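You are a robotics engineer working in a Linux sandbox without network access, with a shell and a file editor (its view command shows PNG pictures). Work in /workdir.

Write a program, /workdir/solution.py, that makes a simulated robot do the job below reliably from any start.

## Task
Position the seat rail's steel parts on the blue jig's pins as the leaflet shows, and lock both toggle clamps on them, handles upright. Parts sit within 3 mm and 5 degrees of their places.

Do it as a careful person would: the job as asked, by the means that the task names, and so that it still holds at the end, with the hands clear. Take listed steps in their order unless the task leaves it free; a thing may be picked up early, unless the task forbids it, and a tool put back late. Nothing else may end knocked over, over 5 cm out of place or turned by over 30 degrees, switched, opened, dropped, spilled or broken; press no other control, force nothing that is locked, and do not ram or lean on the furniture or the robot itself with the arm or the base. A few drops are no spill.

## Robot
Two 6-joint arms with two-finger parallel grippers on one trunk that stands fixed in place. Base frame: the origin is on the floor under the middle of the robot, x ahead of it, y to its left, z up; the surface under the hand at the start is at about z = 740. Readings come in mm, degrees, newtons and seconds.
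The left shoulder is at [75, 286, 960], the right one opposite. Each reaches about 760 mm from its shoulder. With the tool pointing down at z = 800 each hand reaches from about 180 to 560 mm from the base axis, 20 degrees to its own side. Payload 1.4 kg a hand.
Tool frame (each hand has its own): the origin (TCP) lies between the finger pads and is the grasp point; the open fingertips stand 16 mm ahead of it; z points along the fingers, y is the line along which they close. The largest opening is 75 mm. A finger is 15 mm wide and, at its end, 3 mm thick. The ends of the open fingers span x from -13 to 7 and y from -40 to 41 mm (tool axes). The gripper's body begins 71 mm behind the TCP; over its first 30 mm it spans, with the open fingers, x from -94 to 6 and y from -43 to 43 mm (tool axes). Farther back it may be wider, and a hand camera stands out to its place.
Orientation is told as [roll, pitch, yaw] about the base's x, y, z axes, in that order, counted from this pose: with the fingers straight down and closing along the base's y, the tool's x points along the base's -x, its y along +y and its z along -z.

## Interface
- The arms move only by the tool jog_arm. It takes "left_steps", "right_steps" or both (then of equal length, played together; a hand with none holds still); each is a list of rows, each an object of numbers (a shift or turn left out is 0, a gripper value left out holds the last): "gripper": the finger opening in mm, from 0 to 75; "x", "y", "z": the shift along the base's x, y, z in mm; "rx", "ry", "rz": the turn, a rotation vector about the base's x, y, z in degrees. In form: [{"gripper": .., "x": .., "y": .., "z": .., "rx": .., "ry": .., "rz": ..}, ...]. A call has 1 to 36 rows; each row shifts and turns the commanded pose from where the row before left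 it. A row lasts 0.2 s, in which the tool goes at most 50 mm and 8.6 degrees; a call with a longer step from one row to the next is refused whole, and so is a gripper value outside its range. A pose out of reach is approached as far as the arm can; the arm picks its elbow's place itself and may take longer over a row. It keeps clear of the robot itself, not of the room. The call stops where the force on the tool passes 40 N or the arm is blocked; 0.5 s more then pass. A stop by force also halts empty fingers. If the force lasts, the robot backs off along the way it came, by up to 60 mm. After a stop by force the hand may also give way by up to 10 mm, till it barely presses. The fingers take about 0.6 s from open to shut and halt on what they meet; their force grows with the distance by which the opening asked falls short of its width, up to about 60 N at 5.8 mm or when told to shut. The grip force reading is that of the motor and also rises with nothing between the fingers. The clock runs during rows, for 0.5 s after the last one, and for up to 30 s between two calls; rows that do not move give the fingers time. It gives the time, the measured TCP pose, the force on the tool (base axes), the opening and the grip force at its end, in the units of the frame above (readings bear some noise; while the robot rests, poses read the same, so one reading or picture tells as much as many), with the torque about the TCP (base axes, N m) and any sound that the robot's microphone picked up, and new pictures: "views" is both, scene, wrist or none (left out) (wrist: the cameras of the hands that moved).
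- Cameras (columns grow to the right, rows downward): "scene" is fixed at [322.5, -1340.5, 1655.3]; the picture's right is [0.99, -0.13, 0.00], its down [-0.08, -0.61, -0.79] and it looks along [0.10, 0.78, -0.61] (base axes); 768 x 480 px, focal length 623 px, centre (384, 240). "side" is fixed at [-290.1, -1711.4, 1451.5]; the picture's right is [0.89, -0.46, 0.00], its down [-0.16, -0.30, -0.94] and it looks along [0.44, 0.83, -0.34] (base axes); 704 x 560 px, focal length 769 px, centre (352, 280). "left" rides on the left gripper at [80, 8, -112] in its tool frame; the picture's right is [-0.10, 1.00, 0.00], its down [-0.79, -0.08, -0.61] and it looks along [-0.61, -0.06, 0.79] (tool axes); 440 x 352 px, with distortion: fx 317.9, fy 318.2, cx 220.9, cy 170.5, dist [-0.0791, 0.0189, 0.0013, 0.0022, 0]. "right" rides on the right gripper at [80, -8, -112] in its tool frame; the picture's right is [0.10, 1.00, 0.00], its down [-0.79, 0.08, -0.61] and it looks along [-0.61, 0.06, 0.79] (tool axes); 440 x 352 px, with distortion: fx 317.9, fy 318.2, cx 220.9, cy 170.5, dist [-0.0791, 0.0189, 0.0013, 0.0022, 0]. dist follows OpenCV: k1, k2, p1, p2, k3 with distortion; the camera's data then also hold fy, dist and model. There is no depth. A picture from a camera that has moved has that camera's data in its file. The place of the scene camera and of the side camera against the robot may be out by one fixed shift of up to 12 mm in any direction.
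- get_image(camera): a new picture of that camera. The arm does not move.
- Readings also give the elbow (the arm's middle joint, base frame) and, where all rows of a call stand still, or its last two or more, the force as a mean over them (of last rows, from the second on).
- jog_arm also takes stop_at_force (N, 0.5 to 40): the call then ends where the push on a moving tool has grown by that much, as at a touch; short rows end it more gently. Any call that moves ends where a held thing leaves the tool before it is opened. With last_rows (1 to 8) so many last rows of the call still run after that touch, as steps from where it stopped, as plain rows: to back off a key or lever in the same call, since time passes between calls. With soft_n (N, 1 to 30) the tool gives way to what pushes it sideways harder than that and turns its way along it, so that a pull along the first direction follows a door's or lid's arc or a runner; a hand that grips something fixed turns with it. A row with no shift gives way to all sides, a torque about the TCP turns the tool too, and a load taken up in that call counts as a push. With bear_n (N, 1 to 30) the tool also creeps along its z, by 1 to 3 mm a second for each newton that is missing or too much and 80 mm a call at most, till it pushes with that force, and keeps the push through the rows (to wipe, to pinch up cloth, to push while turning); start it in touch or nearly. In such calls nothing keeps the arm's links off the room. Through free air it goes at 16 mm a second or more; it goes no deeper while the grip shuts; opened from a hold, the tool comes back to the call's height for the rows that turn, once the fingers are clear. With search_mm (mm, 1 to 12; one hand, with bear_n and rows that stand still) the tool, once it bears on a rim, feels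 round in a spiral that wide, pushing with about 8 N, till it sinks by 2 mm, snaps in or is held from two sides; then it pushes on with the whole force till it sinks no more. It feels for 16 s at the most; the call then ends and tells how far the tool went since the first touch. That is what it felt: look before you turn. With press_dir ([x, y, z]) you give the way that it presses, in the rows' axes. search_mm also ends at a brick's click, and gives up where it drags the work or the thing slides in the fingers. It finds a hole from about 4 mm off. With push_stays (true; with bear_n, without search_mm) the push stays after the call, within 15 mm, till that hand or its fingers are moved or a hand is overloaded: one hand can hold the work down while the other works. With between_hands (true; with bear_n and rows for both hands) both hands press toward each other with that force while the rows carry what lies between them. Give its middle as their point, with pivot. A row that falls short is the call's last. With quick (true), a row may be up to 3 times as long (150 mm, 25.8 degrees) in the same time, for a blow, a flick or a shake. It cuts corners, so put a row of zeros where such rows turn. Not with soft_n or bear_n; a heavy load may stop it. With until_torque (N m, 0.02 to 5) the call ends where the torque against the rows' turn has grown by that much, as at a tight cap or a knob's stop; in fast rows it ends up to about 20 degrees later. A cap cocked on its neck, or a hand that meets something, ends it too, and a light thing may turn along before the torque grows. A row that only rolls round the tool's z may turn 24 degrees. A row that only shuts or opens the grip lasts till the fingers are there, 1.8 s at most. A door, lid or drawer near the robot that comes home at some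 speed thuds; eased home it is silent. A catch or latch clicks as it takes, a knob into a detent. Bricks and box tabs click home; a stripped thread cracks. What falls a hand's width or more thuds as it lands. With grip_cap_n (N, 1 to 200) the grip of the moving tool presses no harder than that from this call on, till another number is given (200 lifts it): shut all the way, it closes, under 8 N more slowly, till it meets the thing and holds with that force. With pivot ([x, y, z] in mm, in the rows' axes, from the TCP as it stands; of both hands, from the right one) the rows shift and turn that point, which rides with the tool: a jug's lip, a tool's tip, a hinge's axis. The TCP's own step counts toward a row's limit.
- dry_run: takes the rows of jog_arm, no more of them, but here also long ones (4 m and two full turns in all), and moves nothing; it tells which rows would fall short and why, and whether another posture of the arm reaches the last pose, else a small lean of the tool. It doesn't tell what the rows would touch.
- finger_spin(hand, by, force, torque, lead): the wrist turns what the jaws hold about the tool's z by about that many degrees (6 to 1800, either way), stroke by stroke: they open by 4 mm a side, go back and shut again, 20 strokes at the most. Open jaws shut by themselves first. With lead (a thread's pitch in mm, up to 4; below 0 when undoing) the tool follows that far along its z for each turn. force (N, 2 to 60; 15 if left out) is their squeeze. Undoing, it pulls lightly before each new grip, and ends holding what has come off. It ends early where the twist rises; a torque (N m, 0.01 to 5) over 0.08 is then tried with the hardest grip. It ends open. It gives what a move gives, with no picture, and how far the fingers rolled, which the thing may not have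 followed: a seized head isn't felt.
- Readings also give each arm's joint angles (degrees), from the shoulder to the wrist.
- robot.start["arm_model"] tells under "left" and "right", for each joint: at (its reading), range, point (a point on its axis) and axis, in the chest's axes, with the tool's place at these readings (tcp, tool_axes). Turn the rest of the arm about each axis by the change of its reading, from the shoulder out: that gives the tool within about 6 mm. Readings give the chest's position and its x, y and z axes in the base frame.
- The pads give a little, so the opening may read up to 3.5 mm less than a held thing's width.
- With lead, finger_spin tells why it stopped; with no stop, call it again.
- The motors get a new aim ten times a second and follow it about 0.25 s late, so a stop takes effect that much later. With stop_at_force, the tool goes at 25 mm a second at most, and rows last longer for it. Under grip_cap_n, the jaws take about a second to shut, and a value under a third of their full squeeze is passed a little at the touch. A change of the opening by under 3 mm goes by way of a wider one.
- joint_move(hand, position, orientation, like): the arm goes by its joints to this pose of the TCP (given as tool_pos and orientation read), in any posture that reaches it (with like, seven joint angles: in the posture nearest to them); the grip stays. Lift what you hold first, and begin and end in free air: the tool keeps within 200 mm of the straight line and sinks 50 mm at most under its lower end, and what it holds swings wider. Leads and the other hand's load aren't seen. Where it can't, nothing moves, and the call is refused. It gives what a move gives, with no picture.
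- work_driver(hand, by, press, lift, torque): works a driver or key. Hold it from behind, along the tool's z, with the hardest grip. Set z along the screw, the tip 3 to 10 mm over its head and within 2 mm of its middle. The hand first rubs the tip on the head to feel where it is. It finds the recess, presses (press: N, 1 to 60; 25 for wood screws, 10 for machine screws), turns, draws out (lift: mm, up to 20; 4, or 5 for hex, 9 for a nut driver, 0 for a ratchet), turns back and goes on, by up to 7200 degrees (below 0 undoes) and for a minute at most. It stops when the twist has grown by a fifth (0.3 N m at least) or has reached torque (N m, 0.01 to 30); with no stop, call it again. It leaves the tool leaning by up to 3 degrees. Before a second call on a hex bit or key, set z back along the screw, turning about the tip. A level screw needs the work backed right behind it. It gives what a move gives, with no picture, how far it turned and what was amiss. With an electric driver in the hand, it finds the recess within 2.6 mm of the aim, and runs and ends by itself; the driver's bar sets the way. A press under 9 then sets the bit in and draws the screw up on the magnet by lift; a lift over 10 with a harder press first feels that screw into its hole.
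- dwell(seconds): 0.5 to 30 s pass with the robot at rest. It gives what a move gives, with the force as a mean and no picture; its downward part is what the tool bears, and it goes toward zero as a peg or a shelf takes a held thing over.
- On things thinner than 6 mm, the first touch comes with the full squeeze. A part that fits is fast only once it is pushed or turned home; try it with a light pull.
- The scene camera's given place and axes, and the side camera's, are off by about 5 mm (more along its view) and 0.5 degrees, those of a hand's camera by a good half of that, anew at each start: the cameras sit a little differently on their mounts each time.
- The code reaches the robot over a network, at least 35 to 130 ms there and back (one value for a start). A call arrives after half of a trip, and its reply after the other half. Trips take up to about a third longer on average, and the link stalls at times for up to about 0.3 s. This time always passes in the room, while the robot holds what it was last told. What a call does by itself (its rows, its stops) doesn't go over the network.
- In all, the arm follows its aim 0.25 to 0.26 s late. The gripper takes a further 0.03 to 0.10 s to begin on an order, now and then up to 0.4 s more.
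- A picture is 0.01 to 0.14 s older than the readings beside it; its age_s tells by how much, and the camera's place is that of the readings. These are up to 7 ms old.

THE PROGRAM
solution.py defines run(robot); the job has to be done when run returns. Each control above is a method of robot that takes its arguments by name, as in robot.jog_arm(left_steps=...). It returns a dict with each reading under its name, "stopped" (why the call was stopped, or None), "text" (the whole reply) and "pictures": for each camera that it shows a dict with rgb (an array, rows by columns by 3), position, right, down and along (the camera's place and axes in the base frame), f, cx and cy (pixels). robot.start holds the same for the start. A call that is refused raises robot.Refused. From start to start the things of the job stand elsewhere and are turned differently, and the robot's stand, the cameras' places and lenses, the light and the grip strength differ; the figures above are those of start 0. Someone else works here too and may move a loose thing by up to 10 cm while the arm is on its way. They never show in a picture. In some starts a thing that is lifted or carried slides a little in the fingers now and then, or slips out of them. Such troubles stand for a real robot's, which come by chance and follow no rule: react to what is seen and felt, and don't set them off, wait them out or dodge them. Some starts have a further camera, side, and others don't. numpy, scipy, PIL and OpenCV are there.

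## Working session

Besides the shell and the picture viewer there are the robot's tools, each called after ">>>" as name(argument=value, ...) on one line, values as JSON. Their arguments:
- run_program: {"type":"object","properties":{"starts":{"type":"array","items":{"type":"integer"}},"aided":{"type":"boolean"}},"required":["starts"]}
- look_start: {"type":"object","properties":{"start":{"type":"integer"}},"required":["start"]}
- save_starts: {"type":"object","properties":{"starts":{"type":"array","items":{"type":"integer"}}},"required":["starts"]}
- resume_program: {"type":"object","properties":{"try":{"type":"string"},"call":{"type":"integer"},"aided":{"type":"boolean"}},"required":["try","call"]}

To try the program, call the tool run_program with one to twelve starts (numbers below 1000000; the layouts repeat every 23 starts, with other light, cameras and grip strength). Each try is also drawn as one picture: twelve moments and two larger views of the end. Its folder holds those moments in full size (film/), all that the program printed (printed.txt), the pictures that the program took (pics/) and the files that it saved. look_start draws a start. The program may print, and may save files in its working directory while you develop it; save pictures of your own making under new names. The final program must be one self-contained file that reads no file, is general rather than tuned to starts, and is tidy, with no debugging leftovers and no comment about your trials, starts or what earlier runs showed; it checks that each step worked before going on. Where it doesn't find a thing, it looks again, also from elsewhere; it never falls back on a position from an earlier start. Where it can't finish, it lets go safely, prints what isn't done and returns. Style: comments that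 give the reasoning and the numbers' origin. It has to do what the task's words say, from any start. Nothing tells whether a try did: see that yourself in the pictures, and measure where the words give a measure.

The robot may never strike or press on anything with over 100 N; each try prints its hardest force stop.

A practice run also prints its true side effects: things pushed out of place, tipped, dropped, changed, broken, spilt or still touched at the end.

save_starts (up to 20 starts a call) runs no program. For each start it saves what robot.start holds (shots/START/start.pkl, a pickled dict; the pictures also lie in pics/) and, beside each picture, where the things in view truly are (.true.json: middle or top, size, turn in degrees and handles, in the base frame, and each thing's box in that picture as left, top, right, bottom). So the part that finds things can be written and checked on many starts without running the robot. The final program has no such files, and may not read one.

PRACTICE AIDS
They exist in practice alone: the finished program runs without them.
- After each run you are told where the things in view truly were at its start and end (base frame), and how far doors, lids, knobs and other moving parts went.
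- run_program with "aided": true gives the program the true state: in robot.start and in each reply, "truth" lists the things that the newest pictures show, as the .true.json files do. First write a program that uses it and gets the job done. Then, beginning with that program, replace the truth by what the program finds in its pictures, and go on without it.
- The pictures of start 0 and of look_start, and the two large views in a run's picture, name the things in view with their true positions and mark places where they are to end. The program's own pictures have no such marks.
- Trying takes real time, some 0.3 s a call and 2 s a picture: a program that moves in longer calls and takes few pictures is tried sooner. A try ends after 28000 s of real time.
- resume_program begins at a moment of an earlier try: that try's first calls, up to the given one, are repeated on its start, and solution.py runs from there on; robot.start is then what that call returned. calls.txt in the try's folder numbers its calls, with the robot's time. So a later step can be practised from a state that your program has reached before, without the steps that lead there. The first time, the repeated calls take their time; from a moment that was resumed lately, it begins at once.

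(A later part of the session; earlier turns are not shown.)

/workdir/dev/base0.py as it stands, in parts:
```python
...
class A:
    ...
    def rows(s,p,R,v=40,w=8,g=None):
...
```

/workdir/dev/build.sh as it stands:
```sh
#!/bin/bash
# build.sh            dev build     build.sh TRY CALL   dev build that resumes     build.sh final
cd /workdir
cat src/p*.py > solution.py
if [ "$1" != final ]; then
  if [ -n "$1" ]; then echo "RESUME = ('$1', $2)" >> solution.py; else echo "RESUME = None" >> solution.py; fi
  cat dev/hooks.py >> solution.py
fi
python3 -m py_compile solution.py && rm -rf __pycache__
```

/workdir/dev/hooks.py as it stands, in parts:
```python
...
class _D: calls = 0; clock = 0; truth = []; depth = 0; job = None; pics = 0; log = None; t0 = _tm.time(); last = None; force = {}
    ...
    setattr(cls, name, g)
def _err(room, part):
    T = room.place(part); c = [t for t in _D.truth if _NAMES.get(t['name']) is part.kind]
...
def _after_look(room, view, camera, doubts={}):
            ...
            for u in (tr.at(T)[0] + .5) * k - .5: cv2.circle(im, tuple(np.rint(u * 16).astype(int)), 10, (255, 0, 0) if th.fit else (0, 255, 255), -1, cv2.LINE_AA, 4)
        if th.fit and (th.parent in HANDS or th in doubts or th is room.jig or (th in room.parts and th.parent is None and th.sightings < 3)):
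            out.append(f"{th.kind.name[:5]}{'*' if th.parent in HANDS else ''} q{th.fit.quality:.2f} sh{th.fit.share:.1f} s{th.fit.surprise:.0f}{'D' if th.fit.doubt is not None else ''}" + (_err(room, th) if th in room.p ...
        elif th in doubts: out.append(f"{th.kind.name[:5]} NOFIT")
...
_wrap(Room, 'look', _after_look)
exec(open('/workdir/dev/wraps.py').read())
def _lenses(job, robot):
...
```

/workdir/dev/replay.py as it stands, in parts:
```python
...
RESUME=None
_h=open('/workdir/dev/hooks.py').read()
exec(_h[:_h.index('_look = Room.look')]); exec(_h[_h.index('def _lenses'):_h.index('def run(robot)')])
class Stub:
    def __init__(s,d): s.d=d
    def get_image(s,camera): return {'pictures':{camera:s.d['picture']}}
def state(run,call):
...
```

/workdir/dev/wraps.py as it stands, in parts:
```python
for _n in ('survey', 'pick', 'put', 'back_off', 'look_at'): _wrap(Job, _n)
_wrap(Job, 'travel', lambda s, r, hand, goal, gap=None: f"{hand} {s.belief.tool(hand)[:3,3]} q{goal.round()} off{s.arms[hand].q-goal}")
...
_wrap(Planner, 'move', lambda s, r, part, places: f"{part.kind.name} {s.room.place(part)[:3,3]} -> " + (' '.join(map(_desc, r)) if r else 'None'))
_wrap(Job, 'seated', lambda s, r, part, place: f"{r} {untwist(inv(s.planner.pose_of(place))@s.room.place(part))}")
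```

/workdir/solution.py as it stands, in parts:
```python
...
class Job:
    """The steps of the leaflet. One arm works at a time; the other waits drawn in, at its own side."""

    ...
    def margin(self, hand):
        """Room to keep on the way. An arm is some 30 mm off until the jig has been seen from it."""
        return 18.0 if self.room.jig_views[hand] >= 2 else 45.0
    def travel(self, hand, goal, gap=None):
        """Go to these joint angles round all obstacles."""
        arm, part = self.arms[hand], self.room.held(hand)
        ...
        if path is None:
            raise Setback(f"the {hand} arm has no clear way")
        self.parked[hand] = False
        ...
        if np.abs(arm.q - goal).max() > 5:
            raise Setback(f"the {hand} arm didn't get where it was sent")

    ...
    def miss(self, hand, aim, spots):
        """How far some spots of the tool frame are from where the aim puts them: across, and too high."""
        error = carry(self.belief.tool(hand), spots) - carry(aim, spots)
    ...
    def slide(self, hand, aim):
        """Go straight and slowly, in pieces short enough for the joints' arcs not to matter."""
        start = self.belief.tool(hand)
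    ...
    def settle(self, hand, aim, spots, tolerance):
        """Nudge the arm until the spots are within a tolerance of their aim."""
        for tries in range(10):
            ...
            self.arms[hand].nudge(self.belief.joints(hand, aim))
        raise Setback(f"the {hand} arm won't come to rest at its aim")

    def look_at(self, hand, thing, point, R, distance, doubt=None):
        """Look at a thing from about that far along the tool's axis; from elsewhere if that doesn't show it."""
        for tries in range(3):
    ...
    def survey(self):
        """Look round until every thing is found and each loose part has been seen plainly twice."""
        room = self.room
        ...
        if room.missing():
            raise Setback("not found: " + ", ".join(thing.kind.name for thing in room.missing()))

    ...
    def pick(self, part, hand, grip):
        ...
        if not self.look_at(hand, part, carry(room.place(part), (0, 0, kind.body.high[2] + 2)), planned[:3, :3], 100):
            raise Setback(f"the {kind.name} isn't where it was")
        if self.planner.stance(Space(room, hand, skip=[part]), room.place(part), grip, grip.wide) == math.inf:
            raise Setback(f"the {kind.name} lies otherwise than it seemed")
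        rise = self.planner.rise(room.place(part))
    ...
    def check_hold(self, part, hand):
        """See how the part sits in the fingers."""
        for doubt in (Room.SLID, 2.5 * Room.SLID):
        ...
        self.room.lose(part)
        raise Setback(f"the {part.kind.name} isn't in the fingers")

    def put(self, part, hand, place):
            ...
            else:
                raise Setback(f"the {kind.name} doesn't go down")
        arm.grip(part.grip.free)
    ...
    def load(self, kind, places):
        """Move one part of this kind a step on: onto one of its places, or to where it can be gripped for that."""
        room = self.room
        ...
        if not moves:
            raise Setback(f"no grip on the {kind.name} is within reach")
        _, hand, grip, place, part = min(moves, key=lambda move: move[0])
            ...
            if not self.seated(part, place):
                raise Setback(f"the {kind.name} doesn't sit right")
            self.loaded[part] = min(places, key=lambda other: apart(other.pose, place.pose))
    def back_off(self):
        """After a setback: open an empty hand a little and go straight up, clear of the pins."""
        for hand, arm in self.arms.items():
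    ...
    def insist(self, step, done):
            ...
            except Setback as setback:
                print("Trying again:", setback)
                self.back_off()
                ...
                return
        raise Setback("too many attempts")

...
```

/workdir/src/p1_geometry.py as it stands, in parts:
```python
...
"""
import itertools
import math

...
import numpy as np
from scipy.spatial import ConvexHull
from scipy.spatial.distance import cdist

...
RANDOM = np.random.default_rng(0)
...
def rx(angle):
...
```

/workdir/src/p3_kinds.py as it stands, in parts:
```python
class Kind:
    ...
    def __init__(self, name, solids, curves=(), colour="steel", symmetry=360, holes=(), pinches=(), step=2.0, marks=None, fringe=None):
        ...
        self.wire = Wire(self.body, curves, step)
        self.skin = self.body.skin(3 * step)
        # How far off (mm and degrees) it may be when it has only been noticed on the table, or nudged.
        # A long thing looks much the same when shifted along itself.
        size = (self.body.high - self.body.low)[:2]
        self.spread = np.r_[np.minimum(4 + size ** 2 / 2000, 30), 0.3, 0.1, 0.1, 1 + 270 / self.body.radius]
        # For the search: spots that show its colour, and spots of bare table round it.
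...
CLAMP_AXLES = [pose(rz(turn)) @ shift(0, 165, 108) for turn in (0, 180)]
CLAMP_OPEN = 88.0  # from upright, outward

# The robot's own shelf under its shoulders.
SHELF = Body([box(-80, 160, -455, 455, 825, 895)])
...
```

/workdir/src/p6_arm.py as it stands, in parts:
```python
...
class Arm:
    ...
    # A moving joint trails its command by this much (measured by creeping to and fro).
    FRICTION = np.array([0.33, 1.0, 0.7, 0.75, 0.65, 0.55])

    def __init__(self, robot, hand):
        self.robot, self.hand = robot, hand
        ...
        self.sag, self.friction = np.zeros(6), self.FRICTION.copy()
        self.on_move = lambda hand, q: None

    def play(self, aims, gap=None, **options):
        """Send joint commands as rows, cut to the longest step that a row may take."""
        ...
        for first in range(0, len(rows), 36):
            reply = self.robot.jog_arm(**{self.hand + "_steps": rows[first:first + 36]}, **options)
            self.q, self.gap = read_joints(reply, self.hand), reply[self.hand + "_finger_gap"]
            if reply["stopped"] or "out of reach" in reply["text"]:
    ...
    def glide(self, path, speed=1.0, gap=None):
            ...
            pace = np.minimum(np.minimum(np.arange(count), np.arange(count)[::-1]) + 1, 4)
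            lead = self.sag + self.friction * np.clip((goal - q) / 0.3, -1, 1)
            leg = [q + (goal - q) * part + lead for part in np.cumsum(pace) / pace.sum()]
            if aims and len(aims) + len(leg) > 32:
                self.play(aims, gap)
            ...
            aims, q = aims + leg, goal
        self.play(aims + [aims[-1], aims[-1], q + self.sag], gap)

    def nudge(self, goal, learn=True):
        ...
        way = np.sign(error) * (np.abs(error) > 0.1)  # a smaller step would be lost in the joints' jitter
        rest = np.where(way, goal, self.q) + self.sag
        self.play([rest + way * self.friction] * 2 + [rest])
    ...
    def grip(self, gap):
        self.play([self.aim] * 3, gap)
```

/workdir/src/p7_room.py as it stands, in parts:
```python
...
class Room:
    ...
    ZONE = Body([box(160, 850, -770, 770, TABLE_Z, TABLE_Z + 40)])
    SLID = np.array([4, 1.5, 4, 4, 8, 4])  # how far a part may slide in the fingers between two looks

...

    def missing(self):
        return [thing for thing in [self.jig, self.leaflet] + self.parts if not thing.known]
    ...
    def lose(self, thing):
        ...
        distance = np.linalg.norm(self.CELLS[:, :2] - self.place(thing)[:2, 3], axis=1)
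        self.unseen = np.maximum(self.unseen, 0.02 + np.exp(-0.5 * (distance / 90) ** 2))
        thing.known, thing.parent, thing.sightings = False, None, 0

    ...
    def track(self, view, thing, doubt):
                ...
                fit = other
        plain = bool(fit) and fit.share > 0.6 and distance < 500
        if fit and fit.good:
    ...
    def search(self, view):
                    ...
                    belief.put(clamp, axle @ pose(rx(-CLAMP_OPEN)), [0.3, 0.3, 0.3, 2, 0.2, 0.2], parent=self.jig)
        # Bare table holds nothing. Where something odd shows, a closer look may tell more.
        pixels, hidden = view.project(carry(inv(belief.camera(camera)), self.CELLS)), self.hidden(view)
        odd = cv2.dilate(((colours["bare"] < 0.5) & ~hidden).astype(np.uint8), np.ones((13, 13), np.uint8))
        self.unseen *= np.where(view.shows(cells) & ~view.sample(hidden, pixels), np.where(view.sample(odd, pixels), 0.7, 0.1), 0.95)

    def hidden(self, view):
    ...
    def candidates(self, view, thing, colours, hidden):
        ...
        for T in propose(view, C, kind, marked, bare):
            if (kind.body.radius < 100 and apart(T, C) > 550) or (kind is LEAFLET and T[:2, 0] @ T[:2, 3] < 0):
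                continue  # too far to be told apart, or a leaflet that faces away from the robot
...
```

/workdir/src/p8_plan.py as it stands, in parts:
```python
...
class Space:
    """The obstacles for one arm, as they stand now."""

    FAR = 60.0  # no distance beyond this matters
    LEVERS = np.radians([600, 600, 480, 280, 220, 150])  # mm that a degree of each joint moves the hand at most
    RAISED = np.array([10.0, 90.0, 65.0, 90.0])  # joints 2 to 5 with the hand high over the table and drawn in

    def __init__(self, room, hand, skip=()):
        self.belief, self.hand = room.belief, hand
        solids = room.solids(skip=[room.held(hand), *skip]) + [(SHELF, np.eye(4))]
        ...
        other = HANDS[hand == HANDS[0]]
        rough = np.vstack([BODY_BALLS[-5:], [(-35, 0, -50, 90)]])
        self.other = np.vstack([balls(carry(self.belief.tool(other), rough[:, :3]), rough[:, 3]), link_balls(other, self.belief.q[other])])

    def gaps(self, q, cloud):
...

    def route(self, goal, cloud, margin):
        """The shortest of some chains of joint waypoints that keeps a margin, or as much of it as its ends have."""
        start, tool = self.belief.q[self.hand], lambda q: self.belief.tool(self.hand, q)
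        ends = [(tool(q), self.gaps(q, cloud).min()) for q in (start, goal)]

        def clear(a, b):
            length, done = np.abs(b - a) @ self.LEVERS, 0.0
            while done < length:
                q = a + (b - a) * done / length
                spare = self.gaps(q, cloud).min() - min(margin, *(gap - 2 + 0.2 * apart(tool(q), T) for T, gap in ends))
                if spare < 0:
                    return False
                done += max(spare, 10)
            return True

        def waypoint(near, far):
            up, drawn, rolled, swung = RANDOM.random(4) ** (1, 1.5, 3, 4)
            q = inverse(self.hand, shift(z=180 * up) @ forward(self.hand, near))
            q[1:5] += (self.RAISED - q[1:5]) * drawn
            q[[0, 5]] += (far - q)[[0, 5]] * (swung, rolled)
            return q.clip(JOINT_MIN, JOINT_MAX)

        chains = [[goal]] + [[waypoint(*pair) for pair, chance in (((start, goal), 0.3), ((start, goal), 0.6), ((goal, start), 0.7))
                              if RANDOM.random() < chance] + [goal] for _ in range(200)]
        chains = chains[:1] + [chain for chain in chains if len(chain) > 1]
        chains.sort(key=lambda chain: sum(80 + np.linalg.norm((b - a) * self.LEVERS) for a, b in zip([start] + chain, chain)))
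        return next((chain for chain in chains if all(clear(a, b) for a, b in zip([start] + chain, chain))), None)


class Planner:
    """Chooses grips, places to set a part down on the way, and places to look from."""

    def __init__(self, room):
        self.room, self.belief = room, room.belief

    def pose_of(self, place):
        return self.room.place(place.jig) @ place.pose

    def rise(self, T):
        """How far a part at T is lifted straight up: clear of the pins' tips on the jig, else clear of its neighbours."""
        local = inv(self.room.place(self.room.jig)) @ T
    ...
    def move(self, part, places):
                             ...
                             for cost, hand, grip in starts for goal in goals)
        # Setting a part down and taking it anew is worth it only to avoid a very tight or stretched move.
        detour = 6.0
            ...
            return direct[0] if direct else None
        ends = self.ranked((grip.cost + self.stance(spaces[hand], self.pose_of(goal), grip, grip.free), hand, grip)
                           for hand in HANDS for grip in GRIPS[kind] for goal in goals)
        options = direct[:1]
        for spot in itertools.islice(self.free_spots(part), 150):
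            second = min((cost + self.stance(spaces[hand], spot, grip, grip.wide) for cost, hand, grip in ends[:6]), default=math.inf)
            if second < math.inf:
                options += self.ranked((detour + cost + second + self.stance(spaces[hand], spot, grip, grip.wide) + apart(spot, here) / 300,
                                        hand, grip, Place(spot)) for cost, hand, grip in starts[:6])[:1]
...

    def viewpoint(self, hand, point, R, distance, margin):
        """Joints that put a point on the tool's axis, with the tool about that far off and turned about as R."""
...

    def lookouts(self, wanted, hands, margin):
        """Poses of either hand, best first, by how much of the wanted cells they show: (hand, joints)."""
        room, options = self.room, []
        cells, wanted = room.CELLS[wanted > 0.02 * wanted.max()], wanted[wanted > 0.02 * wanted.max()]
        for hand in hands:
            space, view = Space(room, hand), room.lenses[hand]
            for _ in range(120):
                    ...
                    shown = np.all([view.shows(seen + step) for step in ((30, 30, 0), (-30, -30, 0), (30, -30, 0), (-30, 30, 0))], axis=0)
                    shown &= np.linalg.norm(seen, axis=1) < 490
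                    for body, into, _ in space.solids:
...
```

```bash
cd /workdir; python3 - <<'EOF'
import re
def sub(fn, old, new):
    s=open(fn).read(); assert s.count(old)==1,(fn,old,s.count(old)); open(fn,'w').write(s.replace(old,new))
sub('src/p1_geometry.py','import itertools\n','import functools\nimport itertools\n')
sub('src/p1_geometry.py','from scipy.spatial import ConvexHull\n','from scipy.sparse.csgraph import dijkstra\nfrom scipy.spatial import ConvexHull\n')
sub('src/p3_kinds.py','''        self.skin = self.body.skin(3 * step)
''','''        self.skin = self.body.skin(3 * step)
        volumes = [hull.volume for hull in self.body.hulls]
        self.weight = 7.7e-5 * sum(volumes)  # newtons, of steel
        self.centre = np.average([V.mean(0) for V in solids], axis=0, weights=volumes)
''')
# ---- arm
s=open('src/p6_arm.py').read()
s=s.replace('''    FRICTION = np.array([0.33, 1.0, 0.7, 0.75, 0.65, 0.55])
''','''    FRICTION = np.array([0.33, 1.0, 0.7, 0.75, 0.65, 0.55])
    STIFFNESS = np.array([80, 80, 80, 10, 10, 10])  # N m per radian, from how far the joints yield to a part's weight
''')
s=s.replace('''        self.on_move = lambda hand, q: None

''','''        self.load = None  # the weight in the fingers, and its centre in the tool frame
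        self.on_move = lambda hand, q: None

    def bias(self, q):
        """What a command needs on top of q to hold the arm there, with its load."""
        if self.load is None:
            return self.sag
        weight, centre = self.load
        heights = np.array([carry(forward(self.hand, q + step), centre)[2] for step in np.eye(7, 6) * np.degrees(0.01)])
        torques = weight * (heights[:6] - heights[6]) / 0.01 / 1000
        return self.sag + np.degrees(torques / self.STIFFNESS)

''')
s=s.replace('''            reply = self.robot.jog_arm(**{self.hand + "_steps": rows[first:first + 36]}, **options)
''','''            reply = self.robot.jog_arm(**{self.hand + "_steps": rows[first:first + 36]})
''').replace('def play(self, aims, gap=None, **options):','def play(self, aims, gap=None):')
s=s.replace('''            lead = self.sag + self.friction * np.clip((goal - q) / 0.3, -1, 1)
            leg = [q + (goal - q) * part + lead for part in np.cumsum(pace) / pace.sum()]
''','''            lead = self.friction * np.clip((goal - q) / 0.3, -1, 1)
            leg = [at + self.bias(at) + lead for at in q + np.outer(np.cumsum(pace) / pace.sum(), goal - q)]
''').replace('aims[-1], q + self.sag], gap)','aims[-1], q + self.bias(q)], gap)')
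s=s.replace('np.where(way, goal, self.q) + self.sag','np.where(way, goal, self.q) + self.bias(goal)')
s=s.replace('''        self.play([self.aim] * 3, gap)
''','''        """Leave any load to what it rests on, then move the fingers."""
        self.load = None
        self.play([self.q + self.sag])
        self.play([self.aim] * 2, gap)
''')
s=s.replace('''        self.play([self.q + self.sag])
        self.play([self.aim] * 2, gap)
''','''        self.play([self.q + self.sag] * 3, gap)
''').replace('"""Leave any load to what it rests on, then move the fingers."""','"""Move the fingers with the arm slack, leaving any load to what it rests on."""')
open('src/p6_arm.py','w').write(s)
# ---- room
sub('src/p7_room.py','''        # Bare table holds nothing. Where something odd shows, a closer look may tell more.
        pixels, hidden = view.project(carry(inv(belief.camera(camera)), self.CELLS)), self.hidden(view)
        odd = cv2.dilate(((colours["bare"] < 0.5) & ~hidden).astype(np.uint8), np.ones((13, 13), np.uint8))
        self.unseen *= np.where(view.shows(cells) & ~view.sample(hidden, pixels), np.where(view.sample(odd, pixels), 0.7, 0.1), 0.95)
''','''        self.rule_out(view, colours)

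    def rule_out(self, view, colours):
        """Bare table holds no missing thing. A small spot on it that is too far off to be told is worth a visit."""
        cells, hidden = carry(inv(self.belief.camera(view.camera)), self.CELLS), self.hidden(view)
        pixels, distance, shown = view.project(cells), np.linalg.norm(cells, axis=1), view.shows(cells)
        _, blobs, stats, _ = cv2.connectedComponentsWithStats(((colours["bare"] < 0.5) & ~hidden).astype(np.uint8))
        size = np.sqrt(stats[blobs, cv2.CC_STAT_AREA]) * (blobs > 0) * np.median(distance[shown]) / view.focal[0]
        spot, patch = (view.sample(cv2.dilate(area.astype(np.uint8), np.ones((11, 11), np.uint8)), pixels) > 0
                       for area in ((size > 10) & (size < 80), size >= 80))
        self.unseen *= np.select([~shown, spot & (distance > self.NEAR), spot | patch, view.sample(hidden, pixels)], [1, 8, 0.3, 0.7], 0.1)
        self.unseen = self.unseen.clip(1e-4, 30)
''')
sub('src/p7_room.py','''    SLID = np''','''    NEAR = 500.0  # a hand's camera tells the small parts apart up to this distance
    SLID = np''')
sub('src/p7_room.py','distance < 500','distance < self.NEAR')
sub('src/p7_room.py','apart(T, C) > 550','apart(T, C) > 1.1 * self.NEAR')
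sub('src/p7_room.py','''        self.unseen = np.maximum(self.unseen, 0.02 + np.exp(-0.5 * (distance / 90) ** 2))
''','''        self.unseen = (self.unseen if self.missing() else 0) + 0.02 + np.exp(-0.5 * (distance / 90) ** 2)
''')
# ---- planner
s=open('src/p8_plan.py').read()
a=s.index('    def route(self'); b=s.index('class Planner')
s=s[:a]+'''    def route(self, goal, cloud, margin):
        """A short chain of joint waypoints that keeps a margin, or as much of it as its ends have."""
        start, tool = self.belief.q[self.hand], lambda q: self.belief.tool(self.hand, q)
        ends = [(tool(q), self.gaps(q, cloud).min()) for q in (start, goal)]
        nodes = [start, goal]
        for near, far in ((start, goal), (goal, start)):
            # Waypoints straight above each end, and ones that are also drawn in and partly turned.
            for up, drawn, rolled, swung in [(up, 0, 0, 0) for up in (0.2, 0.45, 0.7)] + list(RANDOM.random((25, 4)) ** (1, 1.5, 2, 3)):
                q = inverse(self.hand, shift(z=180 * up) @ forward(self.hand, near))
                q[1:5] += (self.RAISED - q[1:5]) * drawn
                q[[0, 5]] += (far - q)[[0, 5]] * (swung, rolled)
                nodes.append(q.clip(JOINT_MIN, JOINT_MAX))

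        def spare(q):
            T = tool(q)
            return self.gaps(q, cloud).min() - min(margin, *(gap - 2 + 0.2 * apart(T, end) for end, gap in ends))

        @functools.cache
        def clear(i, j):
            length, done = np.abs(nodes[j] - nodes[i]) @ self.LEVERS, 0.0
            while done < length and (room := spare(nodes[i] + (nodes[j] - nodes[i]) * done / length)) >= 0:
                done += max(room, 10)
            return done >= length

        # Legs are tested only when the shortest chain needs them. Each costs 80 mm extra, for its halt.
        nodes = np.array(nodes[:2] + [q for q in nodes[2:] if spare(q) > 0])
        lengths = 80 + cdist(nodes * self.LEVERS, nodes * self.LEVERS)
        for _ in range(150):
            onward, chain = dijkstra(lengths, indices=1, return_predecessors=True)[1], [0]
            if onward[0] < 0:
                break
            while chain[-1] != 1:
                chain.append(onward[chain[-1]])
            blocked = next((leg for leg in sorted(map(sorted, zip(chain, chain[1:]))) if not clear(*leg)), None)
            if blocked is None:
                return list(nodes[chain[1:]])
            lengths[blocked, blocked[::-1]] = 0
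        return None


'''+s[b:]
s=s.replace('''    """The obstacles for one arm, as they stand now."""
''','''    """The obstacles for one arm. For plans, the other arm is taken to be parked, as it will be."""
''').replace('def __init__(self, room, hand, skip=()):','def __init__(self, room, hand, skip=(), plan=True):')
s=s.replace('''        rough = np.vstack([BODY_BALLS[-5:], [(-35, 0, -50, 90)]])
        self.other = np.vstack([balls(carry(self.belief.tool(other), rough[:, :3]), rough[:, 3]), link_balls(other, self.belief.q[other])])
''','''        q, rough = self.PARKED if plan else self.belief.q[other], np.vstack([BODY_BALLS[-5:], [(-35, 0, -50, 90)]])
        self.other = np.vstack([balls(carry(self.belief.tool(other, q), rough[:, :3]), rough[:, 3]), link_balls(other, q)])
''').replace('''drawn in

    def __init__''','''drawn in
    PARKED = np.array([-25.0, -9.0, 98.0, 86.0, 90.0, 0.0])  # beside the shoulder, the fingertips 280 mm over the table

    def __init__''')
a=s.index('        # Setting a part down and'); b=s.index('        options = direct[:1]')
s=s[:a]+'''        ends = self.ranked((grip.cost + self.stance(spaces[hand], self.pose_of(goal), grip, grip.free), hand, grip)
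                           for hand in HANDS for grip in GRIPS[kind] for goal in goals)
        # Setting a part down and taking it anew is worth it only to avoid a very tight or stretched move.
        detour = 6.0
        if not (starts and ends) or (direct and direct[0][0] < detour + starts[0][0] + ends[0][0]):
            return direct[0] if direct else None
'''+s[b:]
a=s.index('    def viewpoint('); b=s.index('    def lookouts(')
s=s[:a]+'''    def swing(self, clamp, axle):
        """How to take a clamp's handle and swing it up: (hand, the tool's pose on the axle for each angle of the handle)."""
        now, options = self.room.angle(clamp, axle), []
        at_axle = self.room.place(self.room.jig) @ axle
        spaces, cloud = {hand: Space(self.room, hand, skip=[clamp]) for hand in HANDS}, hand_balls(HANDLE + 14)

        def tool(angle, roll, pitch):
            return pose(rx(-angle)) @ shift(z=HANDLE_AT) @ pose(rz(roll) @ ry(-pitch) @ DOWN) @ shift(3, 0, -6)

        def cost(hand, angle, roll, pitch):
            T = at_axle @ tool(angle, roll, pitch)
            if leeway(inverse(hand, T)) < -8 or (CLAMP.body.distance(carry(tool(0, roll, pitch), cloud[:, :3])) - cloud[:, 3]).min() < 3:
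                return math.inf
            return spaces[hand].cost([T @ shift(z=-back) for back in (0, 40)], cloud, 8)

        # The pads let the round handle turn about their closing axis, but not gladly: the less, the better.
        for hand, roll in itertools.product(HANDS, range(0, 360, 15)):
            firsts, lasts = (self.ranked((cost(hand, angle, roll, pitch), pitch) for pitch in range(-100, 101, 10)) for angle in (now, 0))
            options += [(a + b + ((first - last) / 50) ** 2, hand, roll, first, last) for a, first in firsts for b, last in lasts]
        for _, hand, roll, first, last in self.ranked(options):
            def arc(angle):
                return tool(angle, roll, np.interp(angle, (0, max(now, 1)), (last, first)))

            if spaces[hand].cost([at_axle @ arc(angle) for angle in np.linspace(-5, now, 9)], cloud, 8) < math.inf:
                return hand, arc
        raise Setback("a clamp's handle is out of reach")

    def viewpoints(self, hand, thing, R, distance, margin):
        """Joints that show a thing on the tool's axis, with the tool about that far off and turned about as R."""
        room, space, cloud = self.room, Space(self.room, hand), hand_balls(75)
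        here, others = room.place(thing), room.solids(skip=[thing])
        for spread in np.linspace(0, 1.5, 150):
            turned = twist(np.r_[0, 0, 0, RANDOM.normal(0, spread, 3) * (20, 20, 50)])[:3, :3] @ R
            T = pose(turned, carry(here, thing.kind.centre) - turned @ (0, 0, distance + 100 * spread * RANDOM.random()))
            if space.cost([T], cloud, margin) < math.inf:
                C = inv(T @ MOUNT[hand])
                if Trace(room.lenses[hand], thing.kind, C @ here, [(body, C @ S) for body, S in others]).share > 0.45:
                    yield self.belief.joints(hand, T)

'''+s[b:]
s=s.replace('''        room, options = self.room, []
        cells, wanted''','''        room, options = self.room, []
        for body, T in room.solids(skip=[part for part in room.parts if part.sightings < 2]):
            wanted = wanted * np.where(body.distance(carry(inv(T), room.CELLS + (0, 0, 5))) < 10, 1e-3, 1)
        cells, wanted''').replace('axis=1) < 490','axis=1) < room.NEAR - 10')
open('src/p8_plan.py','w').write(s)
sub('src/p3_kinds.py','CLAMP_OPEN = 88.0  # from upright, outward\n','CLAMP_OPEN = 88.0  # from upright, outward\nHANDLE, HANDLE_AT = 17.0, 80.0  # the grip\'s thickness, and its middle from the axle\n')
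sub('src/p7_room.py','''    def missing(self):''','''    def angle(self, clamp, axle):
        """How far a clamp's handle is from upright."""
        up = (inv(self.place(self.jig) @ axle) @ self.place(clamp))[:3, 2]
        return math.degrees(math.atan2(up[1], up[2]))

    def missing(self):''')
EOF
cat > src/p9_job.py <<'EOF'
# ------------------------------------------------------------------------------- job

class Job:
    """The steps of the leaflet. One arm works at a time; the other waits drawn in, at its own side."""

    ATTEMPTS = 8

    def __init__(self, robot):
        self.arms = {hand: Arm(robot, hand) for hand in HANDS}
        self.room = Room(robot, self.arms)
        self.belief, self.planner = self.room.belief, Planner(self.room)
        self.cameras = [camera for camera in robot.start["pictures"] if camera not in HANDS]
        self.loaded = {}  # each part that is on the jig, and its place
        self.locked = []
        for arm in self.arms.values():
            arm.on_move = self.belief.moved

    # ---- moving

    def margin(self, hand):
        """Room to keep on the way. An arm is some 30 mm off until the jig has been seen from it."""
        return 18.0 if self.room.jig_views[hand] >= 2 else 45.0

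    def travel(self, hand, goal, gap=None):
        """Go to these joint angles round all obstacles."""
        arm, part = self.arms[hand], self.room.held(hand)
        cloud = hand_balls(max(arm.gap, gap or 0))
        if part:
            cloud = np.vstack([cloud, balls(carry(inv(self.belief.tool(hand)) @ self.room.place(part), part.kind.skin), 0)])
        space = Space(self.room, hand, plan=False)
        path = space.route(goal, cloud, self.margin(hand)) or space.route(goal, cloud, self.margin(hand) / 2)
        if path is None:
            raise Setback(f"the {hand} arm has no clear way")
        arm.glide(path, 0.7 if part else 1.0, gap)
        if np.abs(arm.q - goal).max() > 5:
            raise Setback(f"the {hand} arm didn't get where it was sent")

    def park(self, hand):
        if np.abs(self.arms[hand].q - Space.PARKED).max() > 5:
            self.travel(hand, Space.PARKED, 75)

    def use(self, hand):
        self.park(HANDS[hand == HANDS[0]])

    def miss(self, hand, aim, spots):
        """How far some spots of the tool frame are from where the aim puts them: across, and too high."""
        error = carry(self.belief.tool(hand), spots) - carry(aim, spots)
        return np.linalg.norm(error[:, :2], axis=1).max(), error[:, 2].mean()

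    def slide(self, hand, aim):
        """Go straight and slowly, in pieces short enough for the joints' arcs not to matter."""
        start = self.belief.tool(hand)
        step = untwist(inv(start) @ aim)
        pieces = int(np.linalg.norm(step[:3]) / 28) + 1
        path = [self.belief.joints(hand, start @ twist(step * (k + 1) / pieces)) for k in range(pieces)]
        self.arms[hand].glide([q.clip(JOINT_MIN - 2, JOINT_MAX + 2) for q in path], 0.3)

    def settle(self, hand, aim, spots, tolerance):
        """Nudge the arm until the spots are within a tolerance of their aim."""
        for tries in range(10):
            across, high = self.miss(hand, aim, spots)
            if across < tolerance * (1 + 0.07 * tries) and abs(high) < 2 * tolerance:
                return
            self.arms[hand].nudge(self.belief.joints(hand, aim))
        raise Setback(f"the {hand} arm won't come to rest at its aim")

    def look_at(self, hand, thing, R, distance, doubt=None):
        """Look at a thing from about that far along the tool's axis; from elsewhere if that doesn't show it."""
        thing.fit = None
        for tries in range(3):
            goals = list(itertools.islice(self.planner.viewpoints(hand, thing, R, distance + 30 * tries, self.margin(hand)), 1 + 8 * tries))
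            if goals:
                self.travel(hand, goals[-1], 75)
                self.room.look(hand, {thing: doubt})
                if not thing.known or (thing.fit and thing.fit.share > 0.3):
                    break
        return thing.known and thing.fit is not None

    def across(self, turn=0):
        """The tool's axes for a slanting view across the rail from the robot's side, which shows heights."""
        J = self.room.place(self.room.jig)
        return J[:3, :3] @ rz(turn + 180 * (J[0, 0] < 0)) @ ry(-20) @ DOWN

    # ---- finding

    def survey(self):
        """Look round until every thing is found and each loose part has been seen plainly twice."""
        room = self.room
        for looks in range(40):
            doubtful = [part for part in room.parts if part.known and part.parent is None and part.sightings < 2]
            raw = [hand for hand in HANDS if room.jig_views[hand] < 2]
            if not (room.missing() or doubtful or raw):
                return
            if looks % 10 == 0 and (looks or not room.jig.known):
                for hand in HANDS:
                    self.park(hand)
                room.unseen = np.maximum(room.unseen, 0.05)
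                for camera in self.cameras:
                    if room.missing():
                        room.look(camera)
            near = lambda thing, size: np.exp(-0.5 * np.square((room.CELLS - room.place(thing)[:3, 3]) / size).sum(1))
            if room.jig.known and raw:
                wanted, hands = near(room.jig, 60), raw[:1]
            else:
                wanted = room.unseen * bool(room.missing()) * (near(room.jig, 300) if room.jig.known else 1)
                wanted, hands = wanted + sum(near(part, 20) for part in doubtful) * max(wanted.max(), 0.01), HANDS
            for hand, goal in self.planner.lookouts(wanted, hands, max(map(self.margin, hands)) + 5)[:3]:
                try:
                    self.use(hand)
                    self.travel(hand, goal, 75)
                except Setback:
                    continue
                room.look(hand)
                break
        if room.missing():
            raise Setback("not found: " + ", ".join(thing.kind.name for thing in room.missing()))

    # ---- loading

    def pick(self, part, hand, grip):
        room, belief, arm, kind = self.room, self.belief, self.arms[hand], part.kind
        aim = lambda height=0.0: shift(z=height) @ room.place(part) @ grip.pose
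        planned, tips = aim(), FINGERTIP[None]
        self.use(hand)
        if not self.look_at(hand, part, planned[:3, :3], 90 + kind.body.high[2]) or apart(aim(), planned) > 20:
            raise Setback(f"the {kind.name} isn't where it was")
        if self.planner.stance(Space(room, hand, skip=[part]), room.place(part), grip, grip.wide) == math.inf:
            raise Setback(f"the {kind.name} lies otherwise than it seemed")
        rise = self.planner.rise(room.place(part))
        self.travel(hand, belief.joints(hand, aim(rise)), grip.wide)
        room.look(hand)
        if part.fit is None or apart(aim(), planned) > 20:
            raise Setback(f"the {kind.name} isn't where it was")
        self.settle(hand, aim(rise), tips, 2.5)
        self.slide(hand, aim(rise / 2.5))
        self.settle(hand, aim(rise / 2.5), tips, 2.0)
        self.slide(hand, aim(1))
        self.settle(hand, aim(), tips, 1.2)
        # The closing jaws centre the part and square it to the pads; the rest stays as it was.
        slack = untwist(inv(aim()) @ belief.tool(hand)) * (1, 0, 1, 0, 1, 0)
        arm.grip(grip.shut)
        part.grip, in_hand = grip, inv(grip.pose @ twist(slack))
        belief.put(part, in_hand, [1.2, 0.8, 1.2, 2, 2, 2], parent=hand, pivot=shift(*FINGERTIP))
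        arm.load = kind.weight, carry(in_hand, kind.centre)
        self.slide(hand, shift(z=rise) @ belief.tool(hand))
        self.check_hold(part, hand)

    def check_hold(self, part, hand):
        """See how the part sits in the fingers."""
        for doubt in (Room.SLID, 2.5 * Room.SLID):
            self.room.look(hand, {part: doubt})
            if part.fit:
                return
        self.room.lose(part)
        raise Setback(f"the {part.kind.name} isn't in the fingers")

    def put(self, part, hand, place):
        room, belief, arm, kind = self.room, self.belief, self.arms[hand], part.kind
        held = lambda: inv(belief.tool(hand)) @ room.place(part)
        aim = lambda height: shift(z=height) @ self.planner.pose_of(place) @ inv(held())
        holes = lambda: carry(held(), kind.holes)
        rise, hover = self.planner.rise(self.planner.pose_of(place)), place.through + 5
        self.travel(hand, belief.joints(hand, aim(rise)))
        self.check_hold(part, hand)
        self.settle(hand, aim(rise), holes(), 2.0)
        self.slide(hand, aim(hover + 3))
        if place.jig:
            self.check_hold(part, hand)
            self.settle(hand, aim(hover), holes(), 1.0)
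        # Down in short steps: a part that has missed its pin holds the soft arm back.
        for height in [h for h in (hover - 9, hover - 17, *np.arange(hover - 29, 0, -12)) if h > 2] + [-0.5]:
            for _ in range(3):
                arm.nudge(belief.joints(hand, aim(height)), learn=False)
                if self.miss(hand, aim(height), holes())[1] < 2.5:
                    break
            else:
                raise Setback(f"the {kind.name} doesn't go down")
        arm.grip(part.grip.free)
        belief.put(part, place.pose, [0.5, 0.5, 0.3, 0.3, 0.3, 1.5] if place.jig else [2, 2, 0.3, 0.1, 0.1, 2], parent=place.jig)
        self.slide(hand, shift(z=rise) @ belief.tool(hand))

    def seated(self, part, hand, place):
        """Whether a part is seen within 2 mm and 3.5 degrees of a place: the task's limits, less what a fit may be off."""
        for turn in (0, 40, -40):
            if self.look_at(hand, part, self.across(turn), 110, [1.5, 1.5, 3, 3, 3, 4]):
                error = untwist(inv(self.planner.pose_of(place)) @ self.room.place(part))
                if np.linalg.norm(error[:3]) < 2 and np.linalg.norm(error[3:]) < 3.5:
                    # The pins hold it truer than a fit tells; from now on it helps to place the cameras.
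                    self.belief.put(part, place.pose, [0.4, 0.4, 0.2, 0.2, 0.2, 25 / part.kind.body.radius], parent=place.jig)
                    return True
        if part.known and part.fit is None:
            self.room.lose(part)
        return False

    def load(self, kind, places):
        """Move one part of this kind a step on: onto one of its places, or to where it can be gripped for that."""
        room = self.room
        parts = [part for part in room.parts if part.known and part.parent in HANDS]
        if not parts:
            self.survey()
            parts = [part for part in room.parts if part.kind is kind and part not in self.loaded]
        moves = [(*move, part) for part in parts if (move := self.planner.move(part, places))]
        if not moves:
            raise Setback(f"no grip on the {kind.name} is within reach")
        _, hand, grip, place, part = min(moves, key=lambda move: move[0])
        if part.parent != hand:
            self.pick(part, hand, grip)
        self.put(part, hand, place)
        if not place.jig:
            self.look_at(hand, part, self.belief.tool(hand)[:3, :3], 120)
        elif self.seated(part, hand, place):
            self.loaded[part] = min(places, key=lambda other: apart(other.pose, place.pose))
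        else:
            raise Setback(f"the {kind.name} doesn't sit right")

    # ---- clamping

    def lock(self, clamp, axle):
        """Pinch a clamp's handle, swing it up, push it home and see that it stays there."""
        room, belief = self.room, self.belief
        hand, arc = self.planner.swing(clamp, axle)
        arm, aim = self.arms[hand], lambda angle: room.place(room.jig) @ axle @ arc(angle)
        self.use(hand)
        self.look_at(hand, clamp, self.across(), 160)
        now, tips = room.angle(clamp, axle), FINGERTIP[None]
        self.travel(hand, belief.joints(hand, aim(now) @ shift(z=-40)), HANDLE + 14)
        room.look(hand)
        self.settle(hand, aim(now) @ shift(z=-40), tips, 2.5)
        self.slide(hand, aim(now))
        self.settle(hand, aim(now), tips, 1.5)
        arm.grip(HANDLE - 4)
        for angle in np.r_[np.arange(now - 8, 8, -8), np.arange(4, -12, -3)]:
            arm.nudge(belief.joints(hand, aim(angle)), learn=False)
            pinch = carry(inv(room.place(room.jig) @ axle) @ belief.tool(hand), np.array([-3, 0, 6]))
            reached = math.degrees(math.atan2(pinch[1], pinch[2]))
            print(f"{angle:.0f} {reached:.1f} {np.linalg.norm(pinch):.1f}")
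        arm.grip(HANDLE + 14)
        belief.put(clamp, axle, [0.3, 0.3, 0.3, 3, 0.2, 0.2], parent=room.jig)
        self.slide(hand, belief.tool(hand) @ shift(z=-40))
        self.look_at(hand, clamp, self.across(), 160)
        self.locked.append(clamp)

    def back_off(self):
        """After a setback: open an empty hand a little and go straight up, clear of the pins."""
        for hand, arm in self.arms.items():
            if not self.room.held(hand):
                arm.load = None
            low = TABLE_Z + LONG_TIP + 40 - carry(self.belief.tool(hand), FINGERTIP)[2]
            if low > 0:
                self.slide(hand, shift(z=min(low, 70)) @ self.belief.tool(hand))

    def insist(self, step, done):
        for _ in range(self.ATTEMPTS):
            try:
                if done():
                    return
                step()
            except Setback as setback:
                print("Trying again:", setback)
                if "left the tool" in str(setback):
                    for part in filter(None, map(self.room.held, HANDS)):
                        self.room.lose(part)
                self.back_off()
        if not done():
            raise Setback("too many attempts")

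    def run(self):
        self.survey()
        for kind, spots in STEPS:
            places = [Place(pose(rz(turn), (0, y, z)), self.room.jig, tip - z - kind.holes[0, 2]) for y, z, turn, tip in spots]
            free = lambda: [place for place in places if not any(part.kind is kind and np.allclose(place.pose, taken.pose)
                                                                 for part, taken in self.loaded.items())]
            self.insist(lambda: self.load(kind, free()), lambda: not free())
        for clamp, axle in zip(self.room.clamps, CLAMP_AXLES):
            self.insist(lambda: self.lock(clamp, axle), lambda: clamp in self.locked)
        for hand in HANDS:
            self.park(hand)


def run(robot):
    Job(robot).run()
EOF
python3 - <<'EOF'
s=open('/workdir/dev/wraps.py').read()
s=s.replace("'back_off', 'look_at')","'back_off', 'look_at', 'lock')").replace("""lambda s, r, part, place: f"{r} {untwist(inv(s.planner.pose_of(place))@s.room.place(part))}")""","""lambda s, r, part, hand, place: f"{r} {part.kind.name}")""")
open('/workdir/dev/wraps.py','w').write(s)
s=open('/workdir/dev/hooks.py').read()
s=s.replace("""def _err(room, part):""","""def _cl(room, c):
    return f" angle {room.angle(c, CLAMP_AXLES[room.clamps.index(c)]):.1f} true {[t['now'] for t in _D.truth if t['name'].endswith('clamp')]}"
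def _err(room, part):""").replace("(_err(room, th) if th in room.parts else '')","(_err(room, th) if th in room.parts else _cl(room, th) if th in room.clamps else '')")
s=s.replace("(th in room.parts and th.parent is None and th.sightings < 3)","(th in room.parts and th.parent is None and th.sightings < 2 and th.fit.share > .6)")
open('/workdir/dev/hooks.py','w').write(s)
EOF
cat > dev/lg <<'EOF'
#!/bin/bash
# lg RUN FROM TO [exclude regex]
awk -v a=${2:-0} -v b=${3:-99999} '{ if (match($0,/^\[ *[0-9]+/)) n=substr($0,2,RLENGTH-1)+0; if (n>=a && n<=b) print }' /workdir/runs/$1/dev.txt | grep -v -E "${4:-nudge|travel|look_at|survey|slide|settle}" | sed -E 's/ \([0-9]+ calls, cpu [0-9]\.[0-9]\)//; s/sag\[.*//; s/ +/ /g; s/\[ /[/g; s/\. / /g; s/ [0-9]+s\]/]/' | cut -c1-${W:-170}
EOF
chmod +x dev/lg; dev/build.sh
OMP_NUM_THREADS=1 python3 - <<'EOF' 2>&1 | cut -c1-170
exec(open('/workdir/dev/replay.py').read())
job,d=state('011_start3',106); job.room.look('right',d['doubts'])
part=job.room.held('right'); b=job.belief
place=Place(pose(rz(180),(0,0,34)),job.room.jig)
goal=b.joints('right',shift(z=74)@job.planner.pose_of(place)@inv(inv(b.tool('right'))@job.room.place(part)))
cloud=np.vstack([hand_balls(43),balls(carry(inv(b.tool('right'))@job.room.place(part),part.kind.skin),0)])
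sp=Space(job.room,'right')
for i in range(3): t=time.time(); r=sp.route(goal,cloud,18); print(time.time()-t,r and len(r))
job,d=state('011_start3',362); room=job.room
for c,a in zip(room.clamps,CLAMP_AXLES):
    t=time.time(); h,arc=job.planner.swing(c,a); J=room.place(room.jig)@a
    print(time.time()-t,h,[(J@arc(x))[:3,2] for x in (88,0)],[(J@arc(x))[:3,1] for x in (88,0)],[inverse(h,J@arc(x)).round() for x in (88,0)])
for p in room.parts: t=time.time(); print(p.kind.name,p.kind.weight,len(list(itertools.islice(job.planner.viewpoints('right',p,job.across(),110,18),9))),time.time()-t)
EOF
```

```text
6.9982383251190186 None
7.211767911911011 None
5.973822593688965 None
2.5118141174316406 right [array([ 0.7, -0.1, -0.7]), array([ 0.7,  0.7, -0.3])] [array([-0.7,  0. , -0.7]), array([-0.7,  0.7,  0. ])] [array([ 53.,  58.,  60.,  39., 130
2.04327654838562 right [array([ 0.6,  0.5, -0.6]), array([ 0.6, -0.6, -0.5])] [array([0.7, 0. , 0.7]), array([ 0.7,  0.7, -0. ])] [array([-38.,  42.,  95.,  27.,  41.,  4
channel 3.7758336000000035 2 2.655797004699707
bulkhead 0.3375987999999999 0 1.6185944080352783
bulkhead 0.3375987999999999 0 1.3691072463989258
nut 0.22817435970872002 0 1.056480884552002
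nut 0.22817435970872002 0 1.183293104171753
panel 3.1371648000000008 9 0.21692705154418945
seat bracket 0.5378456160000001 9 0.2456982135772705
seat bracket 0.5378456160000001 9 0.26430463790893555
belt bracket 0.39557548799999986 9 0.26029109954833984
```

```bash
cd /workdir; cat > dev/ed.py <<'EOF'
def sub(fn, old, new):
    fn='/workdir/src/'+[f for f in __import__('os').listdir('/workdir/src') if f.startswith(fn)][0]
    s=open(fn).read(); assert s.count(old)==1,(fn,old,s.count(old)); open(fn,'w').write(s.replace(old,new))
def between(fn, a, b, new):
    fn='/workdir/src/'+[f for f in __import__('os').listdir('/workdir/src') if f.startswith(fn)][0]
    s=open(fn).read(); i=s.index(a); j=s.index(b,i) if b else len(s); open(fn,'w').write(s[:i]+new+s[j:])
EOF
python3 - <<'EOF'
exec(open('/workdir/dev/ed.py').read())
between('p8','            # Waypoints straight above','        def spare(q)','''            # Waypoints straight above each end, beside it, and ones that are also drawn in and partly turned.
            steps = [(0, 0, 35), (0, 0, 80), (0, 0, 130)] + [rz(angle) @ (90, 0, 15) for angle in range(0, 360, 45)]
            nodes += [inverse(self.hand, shift(*step) @ forward(self.hand, near)).clip(JOINT_MIN, JOINT_MAX) for step in steps]
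            for up, drawn, rolled, swung in RANDOM.random((20, 4)) ** (1, 1.5, 2, 3):
                q = inverse(self.hand, shift(z=180 * up) @ forward(self.hand, near))
                q[1:5] += (self.RAISED - q[1:5]) * drawn
                q[[0, 5]] += (far - q)[[0, 5]] * (swung, rolled)
                nodes.append(q.clip(JOINT_MIN, JOINT_MAX))

''')
EOF
dev/build.sh; OMP_NUM_THREADS=1 python3 - <<'EOF' 2>&1 | cut -c1-170
exec(open('/workdir/dev/replay.py').read())
job,d=state('011_start3',106); job.room.look('right',d['doubts'])
part=job.room.held('right'); b=job.belief
place=Place(pose(rz(180),(0,0,34)),job.room.jig)
goal=b.joints('right',shift(z=74)@job.planner.pose_of(place)@inv(inv(b.tool('right'))@job.room.place(part)))
cloud=np.vstack([hand_balls(43),balls(carry(inv(b.tool('right'))@job.room.place(part),part.kind.skin),0)])
sp=Space(job.room,'right')
for i in range(3): t=time.time(); r=sp.route(goal,cloud,18); print(time.time()-t,r and len(r))
EOF
```

```text
6.190262079238892 None
6.886432886123657 None
7.403071403503418 None
```

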